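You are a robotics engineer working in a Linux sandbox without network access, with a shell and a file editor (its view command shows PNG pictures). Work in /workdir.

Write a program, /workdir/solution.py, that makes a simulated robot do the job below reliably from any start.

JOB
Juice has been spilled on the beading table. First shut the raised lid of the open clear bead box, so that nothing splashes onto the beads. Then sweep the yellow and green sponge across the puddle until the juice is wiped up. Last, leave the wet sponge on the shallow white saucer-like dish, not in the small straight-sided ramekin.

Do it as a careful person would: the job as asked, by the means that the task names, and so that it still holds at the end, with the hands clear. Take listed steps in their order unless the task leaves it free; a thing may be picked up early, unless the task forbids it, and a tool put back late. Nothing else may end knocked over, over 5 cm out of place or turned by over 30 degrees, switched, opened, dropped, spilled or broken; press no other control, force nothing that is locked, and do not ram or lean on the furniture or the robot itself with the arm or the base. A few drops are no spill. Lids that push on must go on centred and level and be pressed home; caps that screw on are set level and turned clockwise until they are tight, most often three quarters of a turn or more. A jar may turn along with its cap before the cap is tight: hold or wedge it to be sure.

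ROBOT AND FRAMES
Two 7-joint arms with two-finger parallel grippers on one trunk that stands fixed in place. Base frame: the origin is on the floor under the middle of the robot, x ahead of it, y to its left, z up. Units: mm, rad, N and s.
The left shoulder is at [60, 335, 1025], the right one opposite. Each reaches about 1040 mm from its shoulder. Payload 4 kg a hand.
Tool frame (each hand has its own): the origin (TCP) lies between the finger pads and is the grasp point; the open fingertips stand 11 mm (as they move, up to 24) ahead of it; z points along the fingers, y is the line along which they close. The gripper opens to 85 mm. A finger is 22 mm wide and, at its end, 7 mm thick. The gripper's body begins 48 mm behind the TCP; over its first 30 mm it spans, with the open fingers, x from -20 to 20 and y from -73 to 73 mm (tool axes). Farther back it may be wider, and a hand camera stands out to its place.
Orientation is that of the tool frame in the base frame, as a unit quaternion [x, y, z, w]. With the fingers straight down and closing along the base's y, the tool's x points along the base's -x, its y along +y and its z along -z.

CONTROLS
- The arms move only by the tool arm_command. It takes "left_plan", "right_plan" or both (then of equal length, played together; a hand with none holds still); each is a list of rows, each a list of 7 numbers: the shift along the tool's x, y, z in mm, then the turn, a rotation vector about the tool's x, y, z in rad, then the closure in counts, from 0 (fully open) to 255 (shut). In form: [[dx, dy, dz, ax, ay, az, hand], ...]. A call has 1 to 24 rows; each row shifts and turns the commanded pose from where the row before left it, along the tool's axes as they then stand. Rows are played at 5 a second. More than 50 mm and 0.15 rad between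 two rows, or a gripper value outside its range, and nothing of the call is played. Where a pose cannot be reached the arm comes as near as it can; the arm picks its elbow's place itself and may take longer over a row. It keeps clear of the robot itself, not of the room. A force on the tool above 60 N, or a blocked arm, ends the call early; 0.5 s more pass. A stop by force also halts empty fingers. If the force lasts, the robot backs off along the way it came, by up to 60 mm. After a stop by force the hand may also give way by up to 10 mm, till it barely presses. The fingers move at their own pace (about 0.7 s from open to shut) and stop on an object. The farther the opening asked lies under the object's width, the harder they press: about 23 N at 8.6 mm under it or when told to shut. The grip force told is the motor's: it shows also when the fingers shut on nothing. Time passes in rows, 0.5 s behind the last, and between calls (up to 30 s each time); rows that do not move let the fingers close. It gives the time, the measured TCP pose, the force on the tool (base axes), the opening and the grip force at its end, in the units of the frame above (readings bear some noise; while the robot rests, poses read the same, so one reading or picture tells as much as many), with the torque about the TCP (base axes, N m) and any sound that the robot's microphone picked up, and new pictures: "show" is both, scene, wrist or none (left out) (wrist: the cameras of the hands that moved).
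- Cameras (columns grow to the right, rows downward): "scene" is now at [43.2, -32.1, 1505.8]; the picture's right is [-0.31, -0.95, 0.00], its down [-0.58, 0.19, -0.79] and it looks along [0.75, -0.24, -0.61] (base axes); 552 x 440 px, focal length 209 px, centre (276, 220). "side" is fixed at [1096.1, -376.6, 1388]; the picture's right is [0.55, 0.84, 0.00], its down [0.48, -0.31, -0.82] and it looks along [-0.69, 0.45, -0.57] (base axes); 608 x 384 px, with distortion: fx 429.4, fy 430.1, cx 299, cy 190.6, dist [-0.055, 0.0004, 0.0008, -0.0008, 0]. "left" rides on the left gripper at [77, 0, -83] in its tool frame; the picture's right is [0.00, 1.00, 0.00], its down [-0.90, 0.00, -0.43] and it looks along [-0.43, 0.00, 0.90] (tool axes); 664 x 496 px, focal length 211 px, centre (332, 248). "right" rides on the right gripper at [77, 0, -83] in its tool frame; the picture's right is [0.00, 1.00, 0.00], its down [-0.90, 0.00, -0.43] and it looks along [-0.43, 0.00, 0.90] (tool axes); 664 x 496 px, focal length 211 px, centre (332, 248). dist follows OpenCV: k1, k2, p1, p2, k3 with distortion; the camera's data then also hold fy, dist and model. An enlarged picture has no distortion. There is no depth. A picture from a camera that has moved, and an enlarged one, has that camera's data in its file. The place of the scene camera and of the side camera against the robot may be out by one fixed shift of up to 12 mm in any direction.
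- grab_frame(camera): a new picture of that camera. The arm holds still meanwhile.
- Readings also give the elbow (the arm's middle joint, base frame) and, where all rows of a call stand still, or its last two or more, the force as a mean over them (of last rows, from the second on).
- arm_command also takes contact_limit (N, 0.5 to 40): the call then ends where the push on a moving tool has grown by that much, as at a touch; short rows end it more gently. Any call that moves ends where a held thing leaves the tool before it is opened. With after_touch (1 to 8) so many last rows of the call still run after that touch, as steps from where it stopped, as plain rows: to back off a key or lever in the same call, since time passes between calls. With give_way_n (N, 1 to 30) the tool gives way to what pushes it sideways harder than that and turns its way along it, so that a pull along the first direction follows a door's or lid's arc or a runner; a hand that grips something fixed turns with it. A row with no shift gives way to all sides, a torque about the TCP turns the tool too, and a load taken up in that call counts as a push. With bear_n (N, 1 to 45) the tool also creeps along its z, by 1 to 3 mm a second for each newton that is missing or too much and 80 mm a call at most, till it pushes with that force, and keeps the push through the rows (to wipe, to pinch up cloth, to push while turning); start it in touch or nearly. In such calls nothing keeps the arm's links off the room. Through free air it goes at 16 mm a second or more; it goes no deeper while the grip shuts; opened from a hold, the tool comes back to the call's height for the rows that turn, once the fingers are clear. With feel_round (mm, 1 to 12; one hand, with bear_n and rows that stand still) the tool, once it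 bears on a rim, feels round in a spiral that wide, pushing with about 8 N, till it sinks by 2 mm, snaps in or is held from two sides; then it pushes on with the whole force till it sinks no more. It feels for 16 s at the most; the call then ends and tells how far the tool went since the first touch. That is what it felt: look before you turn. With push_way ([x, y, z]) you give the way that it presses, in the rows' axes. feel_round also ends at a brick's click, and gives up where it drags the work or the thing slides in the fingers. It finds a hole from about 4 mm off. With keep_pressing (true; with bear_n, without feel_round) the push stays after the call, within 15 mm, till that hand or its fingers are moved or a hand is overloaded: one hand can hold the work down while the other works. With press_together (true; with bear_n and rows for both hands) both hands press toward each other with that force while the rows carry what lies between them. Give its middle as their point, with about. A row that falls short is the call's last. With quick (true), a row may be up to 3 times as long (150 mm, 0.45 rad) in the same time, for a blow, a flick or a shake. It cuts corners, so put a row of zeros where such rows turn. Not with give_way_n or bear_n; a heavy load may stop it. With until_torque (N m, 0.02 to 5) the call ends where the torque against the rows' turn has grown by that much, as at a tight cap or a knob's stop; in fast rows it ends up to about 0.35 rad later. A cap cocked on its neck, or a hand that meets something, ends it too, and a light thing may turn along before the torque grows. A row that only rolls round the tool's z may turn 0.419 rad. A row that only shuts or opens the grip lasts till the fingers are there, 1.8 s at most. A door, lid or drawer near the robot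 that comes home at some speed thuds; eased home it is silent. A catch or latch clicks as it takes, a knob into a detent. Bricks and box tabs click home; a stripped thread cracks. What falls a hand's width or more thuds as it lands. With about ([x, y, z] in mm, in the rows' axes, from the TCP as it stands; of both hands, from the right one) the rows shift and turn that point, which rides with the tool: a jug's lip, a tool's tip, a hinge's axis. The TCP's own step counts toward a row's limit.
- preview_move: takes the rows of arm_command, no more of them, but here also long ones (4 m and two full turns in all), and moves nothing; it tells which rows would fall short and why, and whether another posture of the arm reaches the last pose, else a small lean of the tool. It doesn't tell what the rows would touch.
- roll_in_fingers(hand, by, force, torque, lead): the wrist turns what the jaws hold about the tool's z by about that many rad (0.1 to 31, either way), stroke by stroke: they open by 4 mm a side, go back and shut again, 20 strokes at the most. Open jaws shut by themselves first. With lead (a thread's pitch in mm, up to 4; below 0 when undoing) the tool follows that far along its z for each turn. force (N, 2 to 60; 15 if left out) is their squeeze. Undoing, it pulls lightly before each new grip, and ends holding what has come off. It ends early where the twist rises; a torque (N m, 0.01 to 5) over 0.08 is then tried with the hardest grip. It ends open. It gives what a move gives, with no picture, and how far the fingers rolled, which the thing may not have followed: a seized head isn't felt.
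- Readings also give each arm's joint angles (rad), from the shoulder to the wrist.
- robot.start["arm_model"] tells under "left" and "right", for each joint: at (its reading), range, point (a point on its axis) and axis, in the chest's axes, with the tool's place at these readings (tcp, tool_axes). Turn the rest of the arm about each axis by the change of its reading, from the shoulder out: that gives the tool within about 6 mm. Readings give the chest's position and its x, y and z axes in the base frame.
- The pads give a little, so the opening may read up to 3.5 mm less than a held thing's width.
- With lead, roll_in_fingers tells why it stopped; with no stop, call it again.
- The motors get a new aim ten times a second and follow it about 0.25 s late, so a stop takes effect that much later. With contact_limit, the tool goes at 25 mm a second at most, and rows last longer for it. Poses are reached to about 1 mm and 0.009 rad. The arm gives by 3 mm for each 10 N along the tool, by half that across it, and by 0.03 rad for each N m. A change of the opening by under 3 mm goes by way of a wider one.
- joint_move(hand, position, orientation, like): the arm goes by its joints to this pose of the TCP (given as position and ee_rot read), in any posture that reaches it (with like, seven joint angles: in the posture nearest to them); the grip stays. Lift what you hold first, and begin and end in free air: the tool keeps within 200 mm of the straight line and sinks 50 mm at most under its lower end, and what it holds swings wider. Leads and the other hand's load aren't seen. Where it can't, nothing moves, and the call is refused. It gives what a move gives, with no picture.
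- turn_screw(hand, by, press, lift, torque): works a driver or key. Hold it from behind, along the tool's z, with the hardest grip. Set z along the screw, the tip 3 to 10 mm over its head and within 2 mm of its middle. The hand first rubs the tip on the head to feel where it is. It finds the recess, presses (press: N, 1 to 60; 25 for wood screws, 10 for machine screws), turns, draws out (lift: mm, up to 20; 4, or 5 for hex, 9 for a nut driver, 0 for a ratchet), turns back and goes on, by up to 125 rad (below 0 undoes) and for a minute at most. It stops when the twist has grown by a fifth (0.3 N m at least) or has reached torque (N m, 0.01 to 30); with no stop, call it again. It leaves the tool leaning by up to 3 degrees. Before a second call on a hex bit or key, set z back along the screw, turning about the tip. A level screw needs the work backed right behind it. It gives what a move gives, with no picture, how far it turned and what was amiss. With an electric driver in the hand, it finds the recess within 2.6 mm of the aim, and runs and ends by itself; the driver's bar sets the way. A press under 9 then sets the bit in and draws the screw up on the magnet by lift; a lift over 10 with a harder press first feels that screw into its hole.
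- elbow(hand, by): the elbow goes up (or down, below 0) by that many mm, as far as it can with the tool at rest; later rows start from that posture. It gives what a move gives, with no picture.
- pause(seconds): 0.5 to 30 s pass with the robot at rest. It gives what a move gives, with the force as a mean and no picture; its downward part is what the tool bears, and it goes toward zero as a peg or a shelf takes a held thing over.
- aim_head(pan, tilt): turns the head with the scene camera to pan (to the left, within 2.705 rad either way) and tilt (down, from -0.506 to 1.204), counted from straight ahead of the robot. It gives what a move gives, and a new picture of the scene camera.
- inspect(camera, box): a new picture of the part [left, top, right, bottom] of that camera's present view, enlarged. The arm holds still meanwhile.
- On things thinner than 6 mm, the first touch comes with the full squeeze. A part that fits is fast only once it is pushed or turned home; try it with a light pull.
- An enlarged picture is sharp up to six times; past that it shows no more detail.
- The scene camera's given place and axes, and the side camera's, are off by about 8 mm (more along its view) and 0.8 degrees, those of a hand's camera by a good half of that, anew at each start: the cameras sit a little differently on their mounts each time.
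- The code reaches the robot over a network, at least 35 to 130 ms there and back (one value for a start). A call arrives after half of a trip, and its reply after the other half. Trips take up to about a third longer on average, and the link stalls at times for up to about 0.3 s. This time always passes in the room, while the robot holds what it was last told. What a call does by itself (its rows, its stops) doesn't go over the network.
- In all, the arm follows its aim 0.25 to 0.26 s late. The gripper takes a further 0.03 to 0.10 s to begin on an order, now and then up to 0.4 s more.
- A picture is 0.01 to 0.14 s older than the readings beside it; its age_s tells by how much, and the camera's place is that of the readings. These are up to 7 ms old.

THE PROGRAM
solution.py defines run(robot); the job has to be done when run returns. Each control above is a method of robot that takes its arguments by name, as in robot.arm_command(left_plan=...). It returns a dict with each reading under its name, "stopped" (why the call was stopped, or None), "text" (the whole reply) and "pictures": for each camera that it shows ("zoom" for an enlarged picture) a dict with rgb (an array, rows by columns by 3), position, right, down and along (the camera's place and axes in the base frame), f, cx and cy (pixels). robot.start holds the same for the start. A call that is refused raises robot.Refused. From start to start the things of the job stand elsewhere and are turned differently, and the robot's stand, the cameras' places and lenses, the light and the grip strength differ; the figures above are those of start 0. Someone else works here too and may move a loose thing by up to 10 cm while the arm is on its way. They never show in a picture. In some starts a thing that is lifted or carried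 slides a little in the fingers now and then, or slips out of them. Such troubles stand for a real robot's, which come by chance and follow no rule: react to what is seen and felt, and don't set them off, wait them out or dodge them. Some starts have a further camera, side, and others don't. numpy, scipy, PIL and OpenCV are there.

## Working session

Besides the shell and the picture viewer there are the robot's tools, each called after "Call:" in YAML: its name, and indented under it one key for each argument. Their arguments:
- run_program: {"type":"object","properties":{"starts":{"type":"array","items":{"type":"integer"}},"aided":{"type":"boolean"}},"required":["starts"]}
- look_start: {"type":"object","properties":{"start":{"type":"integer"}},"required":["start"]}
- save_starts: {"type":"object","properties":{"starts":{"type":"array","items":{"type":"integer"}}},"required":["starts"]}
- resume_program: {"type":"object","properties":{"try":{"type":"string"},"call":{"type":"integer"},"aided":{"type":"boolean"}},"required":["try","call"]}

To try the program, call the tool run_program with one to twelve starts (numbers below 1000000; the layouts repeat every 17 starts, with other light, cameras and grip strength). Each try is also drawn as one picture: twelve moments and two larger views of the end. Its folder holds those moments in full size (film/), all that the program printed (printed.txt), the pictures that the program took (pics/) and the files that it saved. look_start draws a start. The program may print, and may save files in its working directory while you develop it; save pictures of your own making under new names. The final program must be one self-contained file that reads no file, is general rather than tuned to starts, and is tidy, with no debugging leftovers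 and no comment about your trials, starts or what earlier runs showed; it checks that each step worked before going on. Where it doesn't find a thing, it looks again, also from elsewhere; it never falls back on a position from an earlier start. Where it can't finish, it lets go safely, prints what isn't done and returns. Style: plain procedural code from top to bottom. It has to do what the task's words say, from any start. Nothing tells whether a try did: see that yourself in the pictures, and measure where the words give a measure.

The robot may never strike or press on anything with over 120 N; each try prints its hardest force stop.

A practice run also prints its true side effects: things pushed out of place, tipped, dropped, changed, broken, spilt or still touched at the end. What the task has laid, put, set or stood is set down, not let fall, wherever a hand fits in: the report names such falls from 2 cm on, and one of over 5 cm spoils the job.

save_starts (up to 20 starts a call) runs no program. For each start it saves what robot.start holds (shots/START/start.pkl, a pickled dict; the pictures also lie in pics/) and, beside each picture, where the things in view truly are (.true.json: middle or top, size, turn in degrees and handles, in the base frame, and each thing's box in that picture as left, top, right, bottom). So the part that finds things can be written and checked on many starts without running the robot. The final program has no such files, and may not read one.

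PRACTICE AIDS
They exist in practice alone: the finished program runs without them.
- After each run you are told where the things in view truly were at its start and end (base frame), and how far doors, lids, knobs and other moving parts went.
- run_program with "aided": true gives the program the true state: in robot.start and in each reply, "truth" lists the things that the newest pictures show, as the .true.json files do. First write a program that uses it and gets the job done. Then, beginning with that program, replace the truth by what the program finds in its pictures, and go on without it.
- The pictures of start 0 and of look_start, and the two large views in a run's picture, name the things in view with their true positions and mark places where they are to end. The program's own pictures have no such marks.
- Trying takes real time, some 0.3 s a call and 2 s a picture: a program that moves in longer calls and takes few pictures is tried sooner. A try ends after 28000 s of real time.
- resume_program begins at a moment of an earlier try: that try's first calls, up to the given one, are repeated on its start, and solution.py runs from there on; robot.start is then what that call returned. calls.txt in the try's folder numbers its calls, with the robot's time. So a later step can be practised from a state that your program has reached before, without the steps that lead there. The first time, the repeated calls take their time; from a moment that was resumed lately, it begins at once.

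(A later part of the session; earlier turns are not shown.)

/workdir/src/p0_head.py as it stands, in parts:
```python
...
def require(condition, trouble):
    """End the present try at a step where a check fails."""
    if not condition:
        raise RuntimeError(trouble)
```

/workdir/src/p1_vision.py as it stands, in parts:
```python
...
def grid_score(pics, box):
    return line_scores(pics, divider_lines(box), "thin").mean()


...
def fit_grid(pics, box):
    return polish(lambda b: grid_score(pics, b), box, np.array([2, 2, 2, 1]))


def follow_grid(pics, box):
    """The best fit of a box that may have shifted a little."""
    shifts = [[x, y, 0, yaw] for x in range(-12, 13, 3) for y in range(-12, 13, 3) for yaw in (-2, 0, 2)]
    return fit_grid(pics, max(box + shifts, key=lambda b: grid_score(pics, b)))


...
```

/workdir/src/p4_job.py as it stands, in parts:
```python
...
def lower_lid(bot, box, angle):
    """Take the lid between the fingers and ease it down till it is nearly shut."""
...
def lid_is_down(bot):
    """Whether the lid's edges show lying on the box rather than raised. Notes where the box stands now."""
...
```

```bash
cd /workdir && cat build.sh && cat src/p0_head.py src/p1_vision.py
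```

```text
#!/bin/sh
cd /workdir
cat src/p0_head.py src/p1_vision.py src/p2_vision.py src/p3_motion.py src/p4_job.py > solution.py
[ "$1" = trace ] && cat dev/trace.py >> solution.py
python3 -m py_compile solution.py && wc -l solution.py
"""Shut the open bead box, wipe up the juice with the sponge and leave the sponge on the dish.

The left hand shuts the lid and the right hand works the sponge. Lengths are in mm, angles in degrees.
A box is [x, y, table height, yaw of its hinge]; the box lies to the left of that heading.
"""
from types import SimpleNamespace

import cv2
import numpy as np
from scipy.optimize import minimize
from scipy.spatial.transform import Rotation

UP = np.array([0.0, 0.0, 1.0])
RIGHT_SHOULDER = np.array([60.0, -335.0, 1025.0])
PARK = {"left": np.array([480.0, 360.0, 1140.0]), "right": np.array([480.0, -360.0, 1140.0])}
PARK_JOINTS = [0.0, 0.3, 0.0, 1.25, 0.0, 1.6, 0.0]                      # elbow up, joints far from their limits
AREA_CORNER, AREA_SIZE = np.array([350.0, -600.0]), (800.0, 1200.0)     # what the arms can reach
CAMERA_MOUNT = np.array([77.0, 0.0, -83.0])                             # in the tool frame
ABOVE_FINGERS = [141, 0, 523, 285]                                      # of a hand camera's picture
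SURVEY_HEIGHT = 1240.0                                                  # of a hand camera, over the floor

# Sizes of the things.
CELL, DIVIDER_TOP = 42.3, 35.0
LID_LENGTH, LID_WIDTH, HINGE_HEIGHT, LID_TOP = 258.0, 173.0, 37.0, 39.5
SPONGE_LENGTH, SPONGE_WIDTH, SPONGE_HEIGHT = 92.0, 62.0, 31.0
DISH_RADIUS, DISH_HEIGHT = 55.0, 23.0

# Closures of the fingers. The sponge is soft: a harder grip would crush it and squeeze it out sideways.
OPEN, ROUND_SPONGE, ROUND_LID, GRIP, SHUT = 0, 33, 95, 130, 255

# The hand at work: its lean, where its pads and tips then are from the TCP, and the TCP's heights over the table.
GRIP_TILT, PAD_AHEAD, FINGERTIP_DROP = 30.0, 5.5, 26.4
CARRY_HEIGHT, SAFE_HEIGHT = 74.0, 190.0


def require(condition, trouble):
    """End the present try at a step where a check fails."""
    if not condition:
        raise RuntimeError(trouble)


# ---------------------------------------------------------------- geometry of pictures

def heading(yaw):
    return np.array([np.cos(np.radians(yaw)), np.sin(np.radians(yaw)), 0.0])


def blur(image, sigma):
    return cv2.GaussianBlur(np.float32(image), (0, 0), sigma)


def disc(diameter):
    return cv2.getStructuringElement(cv2.MORPH_ELLIPSE, (diameter, diameter))


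def slope(image):
    """The change per pixel to the right and downward."""
    return np.dstack([cv2.Sobel(image, -1, 1, 0), cv2.Sobel(image, -1, 0, 1)]) / 8


def axes_of(pic):
    return np.array([pic["right"], pic["down"], pic["along"]])


def project(pic, points):
    """The pixels of these points; those behind the camera land far outside."""
    seen = (np.asarray(points, float) - pic["position"]) @ axes_of(pic).T
    pixels = seen[..., :2] / np.maximum(seen[..., 2:], 1e-3) * pic["f"] + [pic["cx"], pic["cy"]]
    return np.float32(np.clip(pixels - 0.5, -1e4, 1e4))


def inside(pic, pixels):
    return ((pixels >= 2) & (pixels <= np.array(pic["rgb"].shape[1::-1]) - 3)).all(-1)


def on_plane(pic, pixels, z):
    """The points at height z that these pixels show."""
    rays = np.column_stack([(pixels + 0.5 - [pic["cx"], pic["cy"]]) / pic["f"], np.ones(len(pixels))]) @ axes_of(pic)
    return pic["position"] + rays * (z - pic["position"][2]) / np.minimum(rays[:, 2:], -1e-3)


def top_view(pic, image, z, mm, corner=AREA_CORNER, size=AREA_SIZE):
    """The image as it lies at height z (rows along x, columns along y), and the mask of what the picture covers."""
    x, y = np.meshgrid(corner[0] + np.arange(0, size[0], mm), corner[1] + np.arange(0, size[1], mm), indexing="ij")
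    pixels = project(pic, np.dstack([x, y, np.full(x.shape, z)]))
    view = cv2.remap(np.float32(image), pixels, None, cv2.INTER_LINEAR, borderMode=cv2.BORDER_REPLICATE)
    return view, inside(pic, pixels)


def polish(score, start, steps):
    """The nearby parameters with the best score."""
    count = len(start)
    options = dict(initial_simplex=np.vstack([np.zeros(count), np.eye(count)]), xatol=0.1, fatol=1e-3)
    fit = minimize(lambda d: -score(start + d * steps), np.zeros(count), method="Nelder-Mead", options=options)
    return start + fit.x * steps


def camera_shift(reply, hand):
    """How far a hand camera sits from its told place (camera axes), by the outline of the open finger pads."""
    pic, to_tool = reply["pictures"][hand], Rotation.from_quat(reply[hand + "_ee_rot"]).inv()
    mount = dict(pic, position=to_tool.apply(pic["position"] - reply[hand + "_position"]),
                 **{axis: to_tool.apply(pic[axis]) for axis in ("right", "down", "along")})
    edges = slope(blur(np.log(mount["rgb"].max(2) + 15.0), 1.0))
    pad = np.array([[11, 49.5, -2], [11, 49.5, 10], [11, 42.5, 10], [-11, 42.5, 10], [-11, 42.5, -15]])
    points, normals = [], []
    for side in (1, -1):
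        corners = pad * [1, side, 1]
        for a, b in zip(corners, corners[1:]):
            way = np.diff(project(mount, [a, b]), axis=0)[0]
            for t in np.linspace(0.2, 0.8, 6):
                points.append(a + t * (b - a))
                normals.append(side * np.array([-way[1], way[0]]) / np.linalg.norm(way))
    best = np.zeros(3)
    for step, count in ((1.0, 14), (0.25, 8)):
        shifts = best + (np.indices([2 * count + 1] * 3).reshape(3, -1).T - count) * step * np.array([1, 1, 1.6])
        pixels = project(mount, np.array(points) - (shifts @ axes_of(mount))[:, None])
        scores = np.tanh(np.sum(cv2.remap(edges, pixels, None, cv2.INTER_LINEAR) * normals, -1) / 0.2).mean(1)
        best = shifts[scores.argmax()]
    return best if scores.max() > 0.35 else np.zeros(3)


def table_height(first, second):
    """The height at which the grain in two pictures lines up, or None."""
    grains = [blur(np.log(pic["rgb"][..., 1:].mean(2) + 10), 1) for pic in (first, second)]

    def match(z):
        product, both = 1, True
        for pic, grain in zip((first, second), grains):
            view, seen = top_view(pic, grain, z, 2.5)
            detail = blur(view, 1) - blur(view, 4)
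            product, both = product * detail / np.sqrt(blur(detail ** 2, 5) + 1e-5), both & seen
        return product[both].mean() if both.sum() > 5000 else 0

    z = max(np.arange(600.0, 900.0, 5.0), key=match)
    z = max(z + np.arange(-5.0, 6.0), key=match)
    return z if match(z) > 0.2 else None


# ---------------------------------------------------------------- the clear box: thin grey lines

def greyness(pic):
    """0 for grey and less for any colour, with the palest things in the picture taken as white."""
    rgb = blur(pic["rgb"], 0.6)
    white = rgb[rgb.min(2) >= np.percentile(rgb.min(2), 99)].mean(0) + 1
    rgb *= white.mean() / white
    return (rgb.min(2) - rgb.max(2)) / (rgb.min(2) + rgb.max(2) + 20)


def curvature(image, sigma):
    smooth = blur(image, sigma)
    return -sigma ** 2 / 4 * np.dstack([cv2.Sobel(smooth, -1, *order) for order in ((2, 0), (1, 1), (0, 2))])


def ridge(bend, nx, ny):
    """Near 1 on a line whose normal in the image is (nx, ny), near 0 on plain ground."""
    return np.tanh((bend[..., 0] * nx * nx + 2 * bend[..., 1] * nx * ny + bend[..., 2] * ny * ny) / 0.02)


def with_ridges(pic):
    grey = greyness(pic)
    return dict(pic, thin=curvature(grey, 1.2), thick=curvature(grey, 2.6))


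def line_scores(pics, lines, kind):
    """How plainly each of these lines in space shows in the pictures."""
    t = np.linspace(0.04, 0.96, 30)[:, None]
    total, count = 0, 0
    for pic in pics:
        pixels = project(pic, lines[:, :1] * (1 - t) + lines[:, 1:] * t)
        way = pixels[:, 16:17] - pixels[:, 13:14]
        way /= np.linalg.norm(way, axis=-1, keepdims=True) + 1e-6
        seen = inside(pic, pixels)
        strength = ridge(cv2.remap(pic[kind], pixels, None, cv2.INTER_LINEAR), -way[..., 1], way[..., 0])
        total, count = total + (strength * seen).sum(1), count + seen.sum(1)
    return total / np.maximum(count, 0.6 * len(t) * len(pics))


def divider_lines(box):
    """The tops of the five dividers across the box and the three along it."""
    u, v = CELL * heading(box[3]), CELL * heading(box[3] + 90)
    middle = box[:3] + DIVIDER_TOP * UP
    return middle + np.array([[i * u - 2 * v, i * u + 2 * v] for i in range(-2, 3)]
                             + [[i * v - 3 * u, i * v + 3 * u] for i in range(-1, 2)])


def lid_point(box, angle, along, out):
    """The point of the lid that lies so far along the hinge from its middle, and so far out from it."""
    across = heading(box[3] + 90)
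    hinge = box[:3] + HINGE_HEIGHT * UP - LID_WIDTH / 2 * across
    return hinge + along * heading(box[3]) + out * (np.cos(np.radians(angle)) * across + np.sin(np.radians(angle)) * UP)


def lid_corners(box, angle):
    return np.array([lid_point(box, angle, end * LID_LENGTH / 2, out)
                     for end, out in ((-1, 0), (-1, LID_WIDTH), (1, LID_WIDTH), (1, 0))])


def grid_score(pics, box):
    return line_scores(pics, divider_lines(box), "thin").mean()


def lid_score(pics, box, angle, kind="thick"):
    """How plainly the lid's three free edges show at this angle; all of them have to."""
    corners = lid_corners(box, angle)
    scores = line_scores(pics, np.stack([corners[:-1], corners[1:]], 1), kind)
    return (scores.mean() + scores.min()) / 2


def fit_grid(pics, box):
    return polish(lambda b: grid_score(pics, b), box, np.array([2, 2, 2, 1]))


def follow_grid(pics, box):
    """The best fit of a box that may have shifted a little."""
    shifts = [[x, y, 0, yaw] for x in range(-12, 13, 3) for y in range(-12, 13, 3) for yaw in (-2, 0, 2)]
    return fit_grid(pics, max(box + shifts, key=lambda b: grid_score(pics, b)))


def grid_candidates(pics, table):
    """The places and turns at which a box's dividers match best."""
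    mm = 2.0
    bends = []
    for pic in pics:
        view, seen = top_view(pic, greyness(pic), table + DIVIDER_TOP, mm)
        bends.append(curvature(view, 1.2) * seen[..., None])
    best = np.zeros(bends[0].shape[:2])
    best_yaw = np.zeros_like(best)
    for yaw in np.arange(-90.0, 90.0, 2.0):
        lines = divider_lines(np.array([0, 0, 0, yaw]))[..., 1::-1] / mm + 80
        score = 0
        for group, normal in ((lines[:5], heading(yaw)), (lines[5:], heading(yaw + 90))):
            stencil = cv2.polylines(np.zeros((161, 161), np.uint8), np.int32(group * 16), False, 255, 1, cv2.LINE_AA, 4)
            strength = np.float32(np.mean([ridge(bend, normal[1], normal[0]) for bend in bends], 0))
            score = score + cv2.filter2D(strength, -1, np.float32(stencil / stencil.sum() / 2))
        best_yaw[score > best] = yaw
        best = np.maximum(best, score)
    peaks = map(tuple, np.argwhere((best == cv2.dilate(best, disc(21))) & (best > 0.2)))
    return [np.array([*(AREA_CORNER + mm * np.array(peak)), table, best_yaw[peak]])
            for peak in sorted(peaks, key=lambda peak: -best[peak])[:10]]


def find_open_box(pics, table):
    """The box whose lid stands up and the lid's angle, or None."""
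    best, best_score = None, 0
    for grid in grid_candidates(pics, table):
        grid = fit_grid(pics, grid)
        for box in (grid, grid + [0, 0, 0, 180]):
            angle = max(np.arange(50.0, 119.0), key=lambda a: lid_score(pics, box, a))
            lid, dividers = lid_score(pics, box, angle), grid_score(pics, box)
            if lid > 0.4 and dividers > 0.25 and lid + dividers > best_score:
                best, best_score = (box, angle), lid + dividers
    return best
```

```bash
cd /workdir && cat src/p2_vision.py src/p3_motion.py
```

```text
# ---------------------------------------------------------------- sponge, dish and juice: by colour and size

def green(pic):
    r, g, b = cv2.split(blur(pic["rgb"], 1))
    return cv2.morphologyEx(np.uint8((g > 1.12 * r + 3) & (g > 1.08 * b + 3)), cv2.MORPH_OPEN, disc(3))


def outlines(mask):
    return [outline[:, 0] for outline in cv2.findContours(np.uint8(mask), cv2.RETR_EXTERNAL, cv2.CHAIN_APPROX_NONE)[0]]


def greenness(pic, outline):
    patch = cv2.fillPoly(np.zeros(pic["rgb"].shape[:2], np.uint8), [outline], 1)
    r, g, b, _ = cv2.mean(pic["rgb"], patch)
    return g / (max(r, b) + 3)


def find_sponge(pic, table):
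    """The middle of the sponge's green top, its height told by how large it looks, and its yaw; or None."""
    for outline in sorted(outlines(green(pic)), key=lambda outline: -greenness(pic, outline)):
        points = on_plane(pic, outline, table + SPONGE_HEIGHT)
        middle, (length, width), yaw = cv2.minAreaRect(np.float32(points[:, :2]))
        if length < width:
            length, width, yaw = width, length, yaw + 90
        scale = (length + width) / (SPONGE_LENGTH + SPONGE_WIDTH)
        if 0.85 < scale < 1.4 and 1.2 * width < length < 1.8 * width and inside(pic, outline).all():
            return pic["position"] + ([*middle, points[0, 2]] - pic["position"]) / scale, yaw
    return None


def held_offset(pic, tcp):
    """From the TCP to the middle of the sponge that is held straight ahead, told by its far end; or None."""
    patches = outlines(green(pic))
    if not patches:
        return None
    points = on_plane(pic, max(patches, key=len), tcp[2]) - tcp
    end = points[points[:, 0] > points[:, 0].max() - 20]
    return np.array([end[:, 0].max() - SPONGE_LENGTH / 2, (end[:, 1].min() + end[:, 1].max()) / 2, 0])


def in_plain_sight(pic):
    """The mask of what is neither the black hand nor the sponge."""
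    brightest = blur(pic["rgb"].max(2), 1)
    hidden = green(pic) | (brightest < 0.4 * np.percentile(brightest, 90))
    return 1 - cv2.dilate(cv2.morphologyEx(hidden, cv2.MORPH_OPEN, disc(5)), disc(9))


def find_dish(pic, table, least=0.65, corner=AREA_CORNER, size=AREA_SIZE):
    """The middle of a pale circle as wide as the dish's rim, of which a part may be hidden; or None."""
    mm, z = 1.0, table + DISH_HEIGHT
    view, seen = top_view(pic, np.log(pic["rgb"] + 10.0) @ [-0.7, 0, 1], z, mm, corner, size)
    free = np.float32(seen & (top_view(pic, in_plain_sight(pic), z, mm, corner, size)[0] > 0.9))
    edges = slope(blur(view, 1.2))
    edges *= (free / np.sqrt((edges ** 2).sum(2) + 0.02 ** 2))[..., None]
    half = int(DISH_RADIUS / mm) + 4
    x, y = np.indices([2 * half + 1] * 2) - half
    radius = np.maximum(np.hypot(x, y), 1)
    ring = np.exp(-(radius - DISH_RADIUS / mm) ** 2 / 2)
    ring /= ring.sum()
    inward = -cv2.filter2D(edges[..., 0], -1, ring * y / radius) - cv2.filter2D(edges[..., 1], -1, ring * x / radius)
    scores = inward / (cv2.filter2D(free, -1, ring) + 0.1)
    best = np.unravel_index(scores.argmax(), scores.shape)
    return np.array([*(corner + mm * np.array(best)), z]) if scores[best] > least else None


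def stains(pic, table, corner, size):
    """The points of each patch on the table that is redder and darker than the wood round it, largest first."""
    view, seen = top_view(pic, np.log(blur(pic["rgb"], 1) + 5), table, 1.0, corner, size)
    free = seen & (top_view(pic, in_plain_sight(pic), table, 1.0, corner, size)[0] > 0.9)
    wood = free & (view[..., 0] - view[..., 2] > 0.15)
    if not wood.any():
        return []
    r, g, b = cv2.split(view - np.median(view[wood], axis=0))
    juice = free & (r - g > 0.085) & (g - b > -0.05) & (g - b < 0.3) & (g > -0.9) & (g < -0.2)
    count, labels = cv2.connectedComponents(cv2.morphologyEx(np.uint8(juice), cv2.MORPH_OPEN, disc(3)))
    return sorted((corner + np.argwhere(labels == label) for label in range(1, count)), key=len, reverse=True)


def find_puddle(pic, table):
    """The points of the largest stain, or None."""
    patches = stains(pic, table, AREA_CORNER, AREA_SIZE)
    return patches[0] if patches and len(patches[0]) > 800 else None


def juice_left(pic, table, spill):
    """The points of all stains on or near the place of the spill."""
    hull = cv2.convexHull(np.float32(spill))
    patches = stains(pic, table, spill.mean(0) - 120, (240, 240))
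    near = [patch for patch in patches
            if len(patch) > 12 and cv2.pointPolygonTest(hull, tuple(patch.mean(0)), True) > -30]
    return np.vstack([np.empty((0, 2)), *near])


# ---------------------------------------------------------------- moving and looking

def tool(yaw=0.0, tilt=0.0, roll=0.0):
    """A hand whose camera is on the side it heads for; tilt leans its fingers that way and roll to the right."""
    return Rotation.from_euler("ZXY", [yaw, -roll, -tilt], degrees=True) * Rotation.from_quat([1, 0, 0, 0])


def pose(bot, hand):
    return np.array(bot.last[hand + "_position"]), Rotation.from_quat(bot.last[hand + "_ee_rot"])


def move(bot, hand, way, step=40.0, **options):
    """Lead the tool through these poses. False where a contact_limit ended it on the way."""
    place, turn = pose(bot, hand)
    rows = []
    for goal, goal_turn in way:
        twist = (turn.inv() * goal_turn).as_rotvec()
        count = int(max(np.linalg.norm(goal - place) / step, np.linalg.norm(twist) / 0.13)) + 1
        for _ in range(count):
            rows.append([*turn.inv().apply((goal - place) / count), *(twist / count)])
            turn = turn * Rotation.from_rotvec(twist / count)
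        place = goal
    plan = [[*map(float, row), bot.closure[hand]] for row in rows + [np.zeros(6)]]
    for first in range(0, len(plan), 24):
        bot.last = bot.robot.arm_command(**{hand + "_plan": plan[first:first + 24]}, **options)
        if bot.last["stopped"] and "contact_limit" in options:
            return False
        require(not bot.last["stopped"], f"the {hand} hand was stopped: {bot.last['stopped']}")
    require(np.linalg.norm(pose(bot, hand)[0] - place) < 25, f"the {hand} hand cannot reach its aim")
    return True


def shift(bot, hand, by, **options):
    place, turn = pose(bot, hand)
    return move(bot, hand, [(place + by, turn)], **options)


def rise(bot, hand, z):
    if pose(bot, hand)[0][2] < z - 3:
        shift(bot, hand, (z - pose(bot, hand)[0][2]) * UP)


def set_fingers(bot, hand, closure):
    bot.closure[hand] = closure
    bot.last = bot.robot.arm_command(**{hand + "_plan": [[0, 0, 0, 0, 0, 0, closure]]})


def look(bot, hand, box=None):
    """A picture of that hand's camera, enlarged to the box if one is given, with the camera's true place."""
    if box:
        pic = bot.robot.inspect(camera=hand, box=box)["pictures"]["zoom"]
    else:
        pic = bot.robot.grab_frame(camera=hand)["pictures"][hand]
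    return dict(pic, position=pic["position"] + bot.camera_shift[hand] @ axes_of(pic))


def look_from(bot, hand, camera_place, tilt):
    """Bring the open hand's camera to this place and take a picture of what lies clear of the fingers."""
    turn = tool(tilt=tilt)
    bot.closure[hand] = OPEN
    move(bot, hand, [(np.array(camera_place) - turn.apply(CAMERA_MOUNT), turn)])
    return look(bot, hand, ABOVE_FINGERS)


def park(bot, hand):
    """Lift the hand and bring it aside."""
    if bot.table:
        rise(bot, hand, bot.table + SAFE_HEIGHT)
    move(bot, hand, [(PARK[hand], tool())])


def get_ready(bot):
    """Bring the arms to the park pose, in a posture that leaves the joints room and has the cameras on the far side."""
    for hand in ("left", "right"):
        if bot.table:
            park(bot, hand)
        bot.last = bot.robot.joint_move(hand=hand, position=PARK[hand].tolist(), orientation=tool().as_quat().tolist(),
                                        like=PARK_JOINTS)
        require(not bot.last["stopped"], f"the {hand} hand was stopped: {bot.last['stopped']}")
```

```bash
cd /workdir && cat src/p4_job.py; ls dev; cat dev/t8.py; cat dev/t13.py
```

```text
# ---------------------------------------------------------------- step 1: the lid

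def survey_boxes(bot):
    """Look for the open box, from more places if need be. Gives the box and its lid's angle, or None."""
    for x, y in ((660, 110), (620, 310), (580, 20)):
        pics = [with_ridges(look_from(bot, "left", [x, y + side, SURVEY_HEIGHT], 20)) for side in (100, -100)]
        bot.table = bot.table or table_height(*pics)
        found = bot.table and find_open_box(pics, bot.table)
        if found:
            return found
    return None


def far_end(box):
    """1 where the hinge heads away from the robot, -1 where it heads toward it."""
    return 1 if heading(box[3])[0] > 0 else -1


def round_lid(box, angle):
    """The pose with one finger on each side of the lid's near end; as it sinks, the lid rests on the lower finger."""
    side = far_end(box)
    turn = tool(box[3] + 90 * (1 - side), 50, side * np.clip((90 - angle) / 2, -10, 40))
    tip = lid_point(box, angle, side * (26 - LID_LENGTH / 2), 140)
    return tip - turn.apply([0, -side * 30.5 * np.clip((70 - angle) / 40, 0, 1), 19]), turn


def lower_lid(bot, box, angle):
    """Take the lid between the fingers and ease it down till it is nearly shut."""
    place, turn = round_lid(box, angle)
    move(bot, "left", [(place - turn.apply([0, 0, 110]), turn)])
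    pics = [with_ridges(look(bot, "left", ABOVE_FINGERS))]
    seen = find_open_box(pics, bot.table)
    now = seen[0] if seen else fit_grid(pics, box)
    require(grid_score(pics, now) > 0.25 and np.linalg.norm(now[:2] - box[:2]) < 12, "the box is not where it was")
    bot.box = box
    require(move(bot, "left", [(place, turn)], step=15, contact_limit=5), "the fingers met something beside the lid")
    bot.closure["left"] = ROUND_LID
    arc = [round_lid(box, a) for a in np.linspace(angle - 5, 8, 19)]
    require(move(bot, "left", arc, step=15, contact_limit=12), "the lid does not give way")


def leave_box(bot):
    """Where the left hand is down at the box, draw it out past the lid's near end and lift it."""
    place = pose(bot, "left")[0]
    if bot.box is not None and place[2] < bot.table + HINGE_HEIGHT + LID_WIDTH:
        inward = far_end(bot.box) * heading(bot.box[3])
        depth = (place - bot.box[:3]) @ inward + LID_LENGTH / 2 + 48
        shift(bot, "left", -max(depth, 0) * inward, step=5)
        rise(bot, "left", bot.table + 145)


def lid_is_down(bot):
    """Whether the lid's edges show lying on the box rather than raised. Notes where the box stands now."""
    leave_box(bot)
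    for offset in ([-150, 40], [-100, -20], [-180, 100]):
        pics = [with_ridges(look_from(bot, "left", [*(bot.box[:2] + offset), bot.table + 440], 20))]
        box = fit_grid(pics, bot.box)
        if grid_score(pics, box) > 0.3:
            bot.box = np.array([*box[:2], *bot.box[2:]])
            raised = max(lid_score(pics, box, angle) for angle in np.arange(50.0, 119.0))
            if lid_score(pics, box, 0, "thin") > raised:
                return True
    return False


def press_lid(bot):
    """Press the lid home near its catch. The touch has to come at a shut lid's height, and tells the table's."""
    turn = tool(tilt=GRIP_TILT)
    touch = lid_point(bot.box, 0, -60 * far_end(bot.box), 150) - turn.apply([0, 0, 24])
    touch[2] = bot.table + LID_TOP + FINGERTIP_DROP
    bot.closure["left"] = SHUT
    move(bot, "left", [(touch + 70 * UP, turn), (touch + 25 * UP, turn)])
    touched = not move(bot, "left", [(touch - 15 * UP, turn)], step=4, contact_limit=6)
    error = pose(bot, "left")[0][2] - touch[2]
    rise(bot, "left", bot.table + SAFE_HEIGHT)
    require(touched and abs(error) < 10, "the lid does not lie at a shut lid's height")
    bot.table += error


def shut_lid(bot):
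    """Lower the lid unless it is seen to be down already, and press it home."""
    if bot.box is None or not lid_is_down(bot):
        get_ready(bot)
        found = survey_boxes(bot)
        require(found, "no open box is in sight")
        lower_lid(bot, *found)
        require(lid_is_down(bot), "the lid is still up")
    press_lid(bot)
    bot.closure["left"] = OPEN
    park(bot, "left")


# ---------------------------------------------------------------- holding the sponge

def survey_table(bot):
    """Look down on the table for the sponge, the dish and the puddle. Gives the sponge's top and yaw."""
    sponge = dish = None
    for x, y in ((620, -100), (620, -330), (580, 60), (720, -200)):
        pic = look_from(bot, "right", [x, y, bot.table + 510], 10)
        sponge = sponge or find_sponge(pic, bot.table)
        if dish is None:
            dish = find_dish(pic, bot.table)
        if bot.spill is None:
            bot.spill = bot.juice = find_puddle(pic, bot.table)
        if sponge and dish is not None and bot.spill is not None:
            break
    require(sponge, "the sponge is not in sight")
    require(bot.spill is not None, "the puddle is not in sight")
    bot.dish = dish
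    return sponge


def holding(bot):
    """Whether the sponge sits well in the hand: the farther it slides out, the less the fingers feel of it."""
    return bot.closure["right"] == GRIP and bot.last["right_gripper_force"] > 3.5


def lower_sponge(bot):
    """Lower the sponge till it touches. Gives whether it did."""
    depth = pose(bot, "right")[0][2] - bot.table - FINGERTIP_DROP + 4
    return not shift(bot, "right", -depth * UP, step=4, contact_limit=2)


def put_down(bot):
    """Where the fingers are closed, set down what they hold and let go."""
    if bot.closure["right"] == GRIP:
        lower_sponge(bot)
        set_fingers(bot, "right", ROUND_SPONGE)
        shift(bot, "right", 60 * UP, step=10)


def box_distance(box, point):
    """How far the point is from the box's outline, seen from above."""
    offset = [(point[:2] - box[:2]) @ heading(box[3] + turn)[:2] for turn in (0, 90)]
    return np.linalg.norm(np.maximum(np.abs(offset) - [LID_LENGTH / 2, LID_WIDTH / 2], 0))


def grip_pose(middle, yaw, z):
    """The pose at height z for a sponge with this middle, heading along it away from the shoulder."""
    away = middle - RIGHT_SHOULDER
    bearing = np.degrees(np.arctan2(away[1], away[0]))
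    yaw = bearing + (yaw - bearing + 90) % 180 - 90
    return np.array([*middle[:2], z]) - PAD_AHEAD * heading(yaw), tool(yaw, GRIP_TILT)


def hover_over_sponge(bot):
    """Follow the sponge till it is seen to lie right under the hand. Gives the middle of its top and its yaw."""
    rise(bot, "right", bot.table + SAFE_HEIGHT)
    top, yaw = survey_table(bot)
    bot.closure["right"] = ROUND_SPONGE
    move(bot, "right", [grip_pose(top, yaw, bot.table + SAFE_HEIGHT)])
    for _ in range(5):
        move(bot, "right", [grip_pose(top, yaw, max(top[2], bot.table + SPONGE_HEIGHT) + 60)])
        seen = find_sponge(look(bot, "right"), bot.table)
        require(seen, "the sponge is not where it was")
        steady = np.linalg.norm(seen[0][:2] - top[:2]) < 3
        top, yaw = seen
        if steady:
            break
    if top[2] < bot.table + SPONGE_HEIGHT + 12:
        top[2] = bot.table + SPONGE_HEIGHT
    return top, yaw


def pick_up_sponge(bot):
    """Grip the sponge gently by its sides and lift it a little. Beside the box, a finger keeps close to the sponge."""
    put_down(bot)
    top, yaw = hover_over_sponge(bot)
    boxward = min(heading(yaw + 90), heading(yaw - 90), key=lambda side: box_distance(bot.box, top + side))
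    tight = box_distance(bot.box, top + boxward * SPONGE_WIDTH / 2) < 28
    for aside in (3.5, 6, 1.5, 8) if tight else (0,):
        middle = top - aside * boxward
        rise(bot, "right", top[2] + 35)
        move(bot, "right", [grip_pose(middle, yaw, top[2] + 35)], step=15)
        move(bot, "right", [grip_pose(middle, yaw, top[2] - 2)], step=5, contact_limit=4)
        down = pose(bot, "right")[0][2] < top[2] + 6
        if down:
            break
    require(down, "the fingers met something beside the sponge")
    set_fingers(bot, "right", GRIP)
    require(holding(bot), "the fingers closed on nothing")
    bot.held = PAD_AHEAD * heading(0)
    rise(bot, "right", max(bot.table + CARRY_HEIGHT, top[2] + 12))
    if tight:
        shift(bot, "right", -25 * boxward)
    require(holding(bot), "the sponge slips")


def carry(bot, goal):
    """Carry the sponge low, round the box, till its middle is over the goal and the hand heads straight ahead."""
    start, turn = pose(bot, "right")
    yaw = np.degrees(np.arctan2(*turn.apply([1, 0, 0])[1::-1]))
    end = np.array([*goal[:2], bot.table + CARRY_HEIGHT]) - bot.held
    way = []
    for t in np.linspace(0, 1, int(np.linalg.norm(end - start) / 25) + 2)[:-1]:
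        place = np.array([*(start + t * (end - start))[:2], max(start[2], end[2])])
        outward = np.array([*(place[:2] - bot.box[:2]), 0])
        while box_distance(bot.box, place) < 80:
            place += 2 * outward / np.linalg.norm(outward)
        way.append((place, tool(yaw * (1 - t), GRIP_TILT)))
    move(bot, "right", way + [(end, tool(0, GRIP_TILT))], step=30)
    require(holding(bot), "the sponge slips")


def watch(bot):
    """Note how the sponge sits in the hand and where the dish is now. Gives the picture and whether the dish shows."""
    pic = look(bot, "right")
    held = held_offset(pic, pose(bot, "right")[0])
    if held is not None and np.linalg.norm(held) < SPONGE_LENGTH / 2:
        bot.held = held
    dish = None if bot.dish is None else find_dish(pic, bot.table, 0.65, bot.dish[:2] - 180, (360, 360))
    if dish is not None:
        bot.dish = dish
    return pic, dish is not None


def dish_is_under(pic, table, point, within):
    """Whether the bits of rim that show beside the sponge belong to a dish about this point."""
    dish = find_dish(pic, table, 0.45, point[:2] - 80, (160, 160))
    return dish is not None and np.linalg.norm(dish[:2] - point[:2]) < within


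# ---------------------------------------------------------------- step 2: the juice

def stroke_end(bot, x, edge, side):
    """Where a stroke toward that side ends: past the juice's edge, as far as the box and the dish leave room."""
    for past in np.arange(SPONGE_WIDTH / 2, 12 - SPONGE_WIDTH / 2, -2.0):
        end = np.array([x, edge + side * past])
        flank = end + np.outer([-1, 0, 1], [SPONGE_LENGTH / 2, 0]) + [0, side * SPONGE_WIDTH / 2]
        clear_of_dish = bot.dish is None or np.linalg.norm(flank - bot.dish[:2], axis=1).min() > DISH_RADIUS + 20
        if clear_of_dish and min(box_distance(bot.box, point) for point in flank) > 15:
            break
    return end


def sweep(bot, x, right, left):
    """Set the sponge down beside the juice and sweep it to and fro between these two edges with a light push."""
    carry(bot, stroke_end(bot, x, left, 1))
    require(lower_sponge(bot), "the sponge did not touch the table")
    for edge, side in ((right, -1), (left, 1)) * 2:
        watch(bot)
        place, turn = pose(bot, "right")
        end = np.array([*stroke_end(bot, x, edge, side), place[2]]) - bot.held
        move(bot, "right", [(end, tool(0, GRIP_TILT))], step=10, bear_n=3, push_way=turn.inv().apply(-UP).tolist())
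        require(holding(bot), "the sponge slips")
    rise(bot, "right", bot.table + CARRY_HEIGHT)


def wipe_up(bot):
    """Sweep the juice lane by lane, then draw the sponge back and look for what is left."""
    if not holding(bot):
        pick_up_sponge(bot)
    rise(bot, "right", bot.table + CARRY_HEIGHT)
    (near, right), (far, left) = bot.juice.min(0), bot.juice.max(0)
    middle, swath = (bot.spill[:, 0].min() + bot.spill[:, 0].max()) / 2, SPONGE_LENGTH - 8
    first, last = min(near + swath / 2, middle), max(far - swath / 2, middle)
    for x in np.linspace(first, last, int(np.ceil((last - first) / swath)) + 1):
        sweep(bot, x, right, left)
    carry(bot, [bot.spill[:, 0].min() - 85, bot.spill[:, 1].mean()])
    bot.juice = juice_left(watch(bot)[0], bot.table, bot.spill)
    require(len(bot.juice) == 0, "juice is left on the table")


# ---------------------------------------------------------------- step 3: the dish

def centre_over_dish(bot):
    """Look at the dish from just behind till it is seen to stay put, then bring the sponge over it. False if lost."""
    steady = 0
    for _ in range(5):
        before = bot.dish
        for offset in ([-35, 0], [-20, 90]):
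            carry(bot, before[:2] + offset)
            if watch(bot)[1]:
                break
        else:
            return False
        steady = steady + 1 if np.linalg.norm(bot.dish - before) < 5 else 0
        if steady:
            carry(bot, bot.dish)
            if steady > 1 or dish_is_under(look(bot, "right"), bot.table, bot.dish, 6):
                return True
    return False


def leave_on_dish(bot):
    """Set the sponge down in the dish and see that it lies in the middle."""
    if not holding(bot):
        pick_up_sponge(bot)
    centred = bot.dish is not None and centre_over_dish(bot)
    if not centred:
        carry(bot, bot.spill.mean(0))
    put_down(bot)
    require(centred, "the dish is not in sight, so the sponge was put down for a look from above")
    pic = look(bot, "right")
    sponge = find_sponge(pic, bot.table)
    require(sponge and dish_is_under(pic, bot.table, sponge[0], 18), "the sponge does not lie in the dish's middle")


# ---------------------------------------------------------------- the job

def clear_hands(bot):
    """Set down what is still held and bring both hands away from the table."""
    put_down(bot)
    leave_box(bot)
    park(bot, "right")
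    park(bot, "left")


def attempt(bot, step, tries):
    """Try a step till its checks pass. Gives whether they did."""
    for _ in range(tries):
        try:
            step(bot)
            return True
        except (RuntimeError, bot.robot.Refused) as trouble:
            print(f"{step.__name__}: {trouble}")
    return False


def run(robot):
    """Do the three steps in their order. bot carries the newest readings and what has been found so far."""
    bot = SimpleNamespace(robot=robot, last=robot.start, closure={"left": OPEN, "right": OPEN},
                          camera_shift={hand: camera_shift(robot.start, hand) for hand in ("left", "right")},
                          table=None, box=None, dish=None, spill=None, juice=None, held=None)
    shut = attempt(bot, shut_lid, 4)
    wiped = shut and attempt(bot, wipe_up, 8)
    laid = (wiped or holding(bot)) and attempt(bot, leave_on_dish, 6)
    clear = attempt(bot, clear_hands, 2)
    for done, what in ((shut, "shutting the lid"), (wiped, "wiping up the juice"),
                       (laid, "leaving the sponge on the dish"), (clear, "clearing the hands")):
        if not done:
            print(f"Not done: {what}")
base.py
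data.py
dump.py
e1.py
e2.py
e3.py
e4.py
e5.py
fault_blind.py
fault_drop.py
fault_lid.py
fault_moved.py
final_candidate.py
grips.py
lidset.py
mont.py
prep.py
t1.py
t10.py
t11.py
t12.py
t13.py
t2.py
t3.py
t4.py
t5.py
t6.py
t7.py
t8.py
t9.py
trace.py
vis0.py
vis1.py
vis2.py
vis3.py
vis4.py
import pickle,glob,sys,time
from multiprocessing import Pool
exec(''.join(open(f'/workdir/src/{f}.py').read() for f in ('p0_head','p1_vision','p2_vision')))
np.set_printoptions(precision=2,suppress=True,linewidth=220)
cv2.setNumThreads(1)
def one(f):
    S=pickle.load(open(f,'rb'))
    if len(S)<4 or S[2]['cam']!='left' or S[2]['box'] is None: return f+' skip'
    rng=np.random.default_rng(1)
    s=S[2]; box=s['box']; pics=[with_ridges(s['pic'])]
    now=fit_grid(pics,box)
    corners=lid_corners(now,101)
    e=line_scores(pics,np.stack([corners[:-1],corners[1:]],1),'thick')
    t0=time.time(); g=find_open_box(pics,s['table']); dt=time.time()-t0
    worst=[]
    for _ in range(40):
        d=rng.uniform(20,100)*heading(rng.uniform(0,360)); b=box+[*d,0]; n=fit_grid(pics,b)
        if np.linalg.norm(n[:2]-b[:2])<15: worst.append((grid_score(pics,n),lid_score(pics,n,101)))
    worst=np.array(worst)
    o=f"{f.split('/')[3]} approach grid {grid_score(pics,now):.2f} lid {lid_score(pics,now,101):.2f} {e} global {None if g is None else (g[0]-box,g[1])} wrong: grid {worst[:,0].max():.2f} lid {worst[worst[:,0]>0.25,1].max(initial=-1):.2f} {dt:.1f}s"
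    return o
with Pool(8) as p:
    for o in p.map(one,sorted(glob.glob('/workdir/runs/01[012]_*/shots.pkl')+glob.glob('/workdir/runs/009_*/shots.pkl'))): print(o)
import pickle,sys
from multiprocessing import Pool
exec(''.join(open(f'/workdir/src/{f}.py').read() for f in ('p0_head','p1_vision','p2_vision')))
cv2.setNumThreads(1); np.set_printoptions(precision=2,suppress=True,linewidth=220)
new=greyness
def old(pic):
    rgb = blur(pic["rgb"], 0.6)
    return (rgb.min(2) - rgb.max(2)) / (rgb.min(2) + rgb.max(2) + 20)
C=pickle.load(open('/tmp/lidcases.pkl','rb'))
G={'1':1,'1.25':1.25,'.6':0.6,'warm':[1.12,1,.88],'cool':[.88,1,1.12],'grn':[.95,1.07,.95],'mag':[1.05,.93,1.05]}
def one(c):
    global greyness
    n,k,p,b=c; out={}
    for v,fn in (('old',old),('new',new)):
        greyness=fn
        for g,m in G.items():
            if v=='old' and g not in('1','cool'): continue
            pics=[with_ridges(dict(p,rgb=np.uint8(np.clip(p['rgb']*np.array(m),0,255))))]
            box=follow_grid(pics,b)
            out[v,g]=(grid_score(pics,box),lid_score(pics,box,0,'thin'),max(lid_score(pics,box,a) for a in np.arange(50.,119)),np.linalg.norm((box-b)[:2]))
    return out
with Pool(2) as P: R=P.map(one,C)
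w=[np.median(p['rgb'][350:,520:].reshape(-1,3),0) for n,k,p,b in C]; rb=np.array([x[0]/x[2] for x in w]); print('wood r/b',np.percentile(rb,[0,10,50,90,100]),'this',rb[0])
for key in R[0]:
    for kind in ('shut','up'):
        A=np.array([r[key] for r,c in zip(R,C) if c[1]==kind])
        print(key,kind,len(A),'grid min/med',A[:,0].min().round(2),np.median(A[:,0]).round(2),'flat',A[:,1].min().round(2),A[:,1].max().round(2),'raised',A[:,2].min().round(2),A[:,2].max().round(2),'flat-raised',(A[:,1]-A[:,2]).min().round(2),(A[:,1]-A[:,2]).max().round(2),'shift',A[:,3].max().round(1))
```

```bash
cd /workdir && python3 - <<'E'
p='src/p4_job.py'; s=open(p).read()
s=s.replace('''        box = fit_grid(pics, bot.box)
        if grid_score(pics, box) > 0.3:''','''        box = follow_grid(pics, bot.box)
        if grid_score(pics, box) > 0.3:''')
s=s.replace("now = seen[0] if seen else fit_grid(pics, box)","now = seen[0] if seen else follow_grid(pics, box)")
s=s.replace('''        require(found, "no open box is in sight")
        lower_lid(bot, *found)
        require(lid_is_down(bot), "the lid is still up")
''','''        require(found or bot.box is not None, "no open box is in sight")
        if found:
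            lower_lid(bot, *found)
            require(lid_is_down(bot), "the lid is not seen to be down")
''')
s=s.replace('''"""Lower the lid unless it is seen to be down already, and press it home."""''','''"""Lower the lid for as long as it is seen to stand up, and press it home."""''')
open(p,'w').write(s)
E
sed -n 1,90p src/p4_job.py | grep -n "follow_grid\|found"; ls runs | tail -70 | tr '\n' ' '; ls runs/*/shots.pkl | wc -l; nproc; cat dev/lidset.py; cat dev/trace.py
```

```text
10:        found = bot.table and find_open_box(pics, bot.table)
11:        if found:
12:            return found
35:    now = seen[0] if seen else follow_grid(pics, box)
59:        box = follow_grid(pics, bot.box)
86:        found = survey_boxes(bot)
87:        require(found or bot.box is not None, "no open box is in sight")
88:        if found:
89:            lower_lid(bot, *found)
010_start73 010_start76 010_start77 010_start78 010_start79 010_start80 010_start81 010_start82 010_start83 010_start84 011_start102 011_start119 011_start18 011_start19 011_start23 011_start33 011_start68 011_start85 012_start136 012_start153 012_start170 012_start85 013_start1 013_start12 013_start3 013_start5 013_start7 013_start9 014_start10 014_start12 014_start15 014_start3 015_start0 015_start1 015_start11 015_start13 015_start2 015_start4 015_start6 015_start8 016_start204 016_start205 016_start206 016_start207 016_start208 016_start209 016_start210 016_start211 016_start212 017_start2 017_start3 017_start6 018_start120201 018_start250813 018_start333315 018_start408014 018_start51009 018_start512344 018_start73110 018_start777776 018_start901000 019_start170120 019_start17159 019_start340189 019_start34058 019_start510224 019_start51025 019_start680157 019_start68033 019_start850362 85
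2
import pickle,glob,json,re,os
exec(''.join(open(f'/workdir/src/{f}.py').read() for f in ('p0_head','p1_vision','p2_vision')))
np.set_printoptions(precision=2,suppress=True,linewidth=220)
def load(run,name,shift):
    j=json.load(open(f'{run}/pics/{name}.json')); pic={k:(np.array(v) if isinstance(v,list) else v) for k,v in j.items()}
    pic['rgb']=cv2.imread(f'{run}/pics/{name}.png')[...,::-1].copy()
    return dict(pic,position=pic['position']+shift@axes_of(pic))
cases=[]
st=pickle.load(open('shots/340189/start.pkl','rb')); sh=camera_shift(st,'left'); run='runs/019_start340189'
P=[with_ridges(load(run,n,sh)) for n in ('006_zoom','008_zoom')]; T=table_height(*P); box,ang=find_open_box(P,T); print(sh,T,box,ang)
for n in ('020','022','024','026','029','031'): cases.append(('340189_'+n,'shut',load(run,n+'_zoom',sh),box))
for f in sorted(glob.glob('runs/0*/shots.pkl')):
    r=f.split('/')[1]
    if r<'008' or r.startswith('013'): continue
    S=pickle.load(open(f,'rb')); L=open(f.replace('shots.pkl','log.txt')).read()
    for m in re.finditer(r'((?:move: left.*\nlook: #\d+\n){1,3})lid_is_down: (True|False)',L):
        for i in re.findall(r'#(\d+)',m.group(1)):
            s=S[int(i)]
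            if s['box'] is not None: cases.append((r+'_'+i,'shut' if m.group(2)=='True' else 'up',s['pic'],s['box']))
    if r[:3] in('010','016') and S[2]['cam']=='left':
        b=[s['box'] for s in S if s['box'] is not None][0]
        cases.append((r+'_0','up',S[0]['pic'],b))
pickle.dump(cases,open('/tmp/lidcases.pkl','wb'))
for n,k,p,b in cases:
    pics=[with_ridges(p)]; box=fit_grid(pics,b); c=lid_corners(box,0)
    A=np.arange(50.,119); R=[lid_score(pics,box,a) for a in A]
    if n.startswith('340') or k=='up' and n[:3]=='014' or (k=='shut' and lid_score(pics,box,0,'thin')-max(R)<0.25):
        print(n,k,box-b,f"grid {grid_score(pics,box):.2f} flat {lid_score(pics,box,0,'thin'):.2f}",line_scores(pics,np.stack([c[:-1],c[1:]],1),'thin'),f"raised {max(R):.2f}@{A[np.argmax(R)]}")
print(len(cases))


# ---- development trace (not part of the final program)
import pickle as _pk
_LOG = open("log.txt", "w", buffering=1)
_SHOTS = []
np.set_printoptions(precision=1, suppress=True, linewidth=200)
def _wrap(name, show):
    f = globals()[name]
    def g(*a, **k):
        try:
            r = f(*a, **k)
        except RuntimeError as e:
            _LOG.write(f"{name} RAISED {e}\n"); raise
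        _LOG.write(f"{name}: {show(r, *a, **k)}\n")
        return r
    globals()[name] = g
def _state(r, bot, hand, *a, **k):
    l = bot.last
    extra = [x for x in l['text'].split('\n') if not x.startswith(('left', 'right', 'chest', 'head', 'time_s')) and 'as much as was asked' not in x]
    err = np.array(l[hand + '_position']) - a[0][-1][0] if a and isinstance(a[0], list) else ''
    return f"{hand} t={l['time_s']} {np.array(l[hand + '_position'])} err{err} F{l[hand + '_force']} w={l[hand + '_gripper_width']} g={l[hand + '_gripper_force']} {(l['stopped'] or '')[:150]} {extra or ''}"
def _shot(r, bot, hand, *a):
    _SHOTS.append(dict(pic=r, cam=hand, read={k: v for k, v in bot.last.items() if k != 'pictures'}, table=bot.table, spill=bot.spill, dish=bot.dish, box=bot.box))
    return f"#{len(_SHOTS) - 1}"
_wrap("move", _state); _wrap("set_fingers", _state); _wrap("look", _shot)
for _n in ("camera_shift", "table_height", "find_open_box", "find_sponge", "find_dish", "lid_is_down", "held_offset"):
    _wrap(_n, lambda r, *a, **k: r)
for _n in ("find_puddle", "juice_left"):
    _wrap(_n, lambda r, *a, **k: None if r is None else (len(r), r.min(0), r.max(0)) if len(r) else 0)
_run = run
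def run(robot):
    try:
        _run(robot)
    finally:
        _pk.dump(_SHOTS, open("shots.pkl", "wb"))
```

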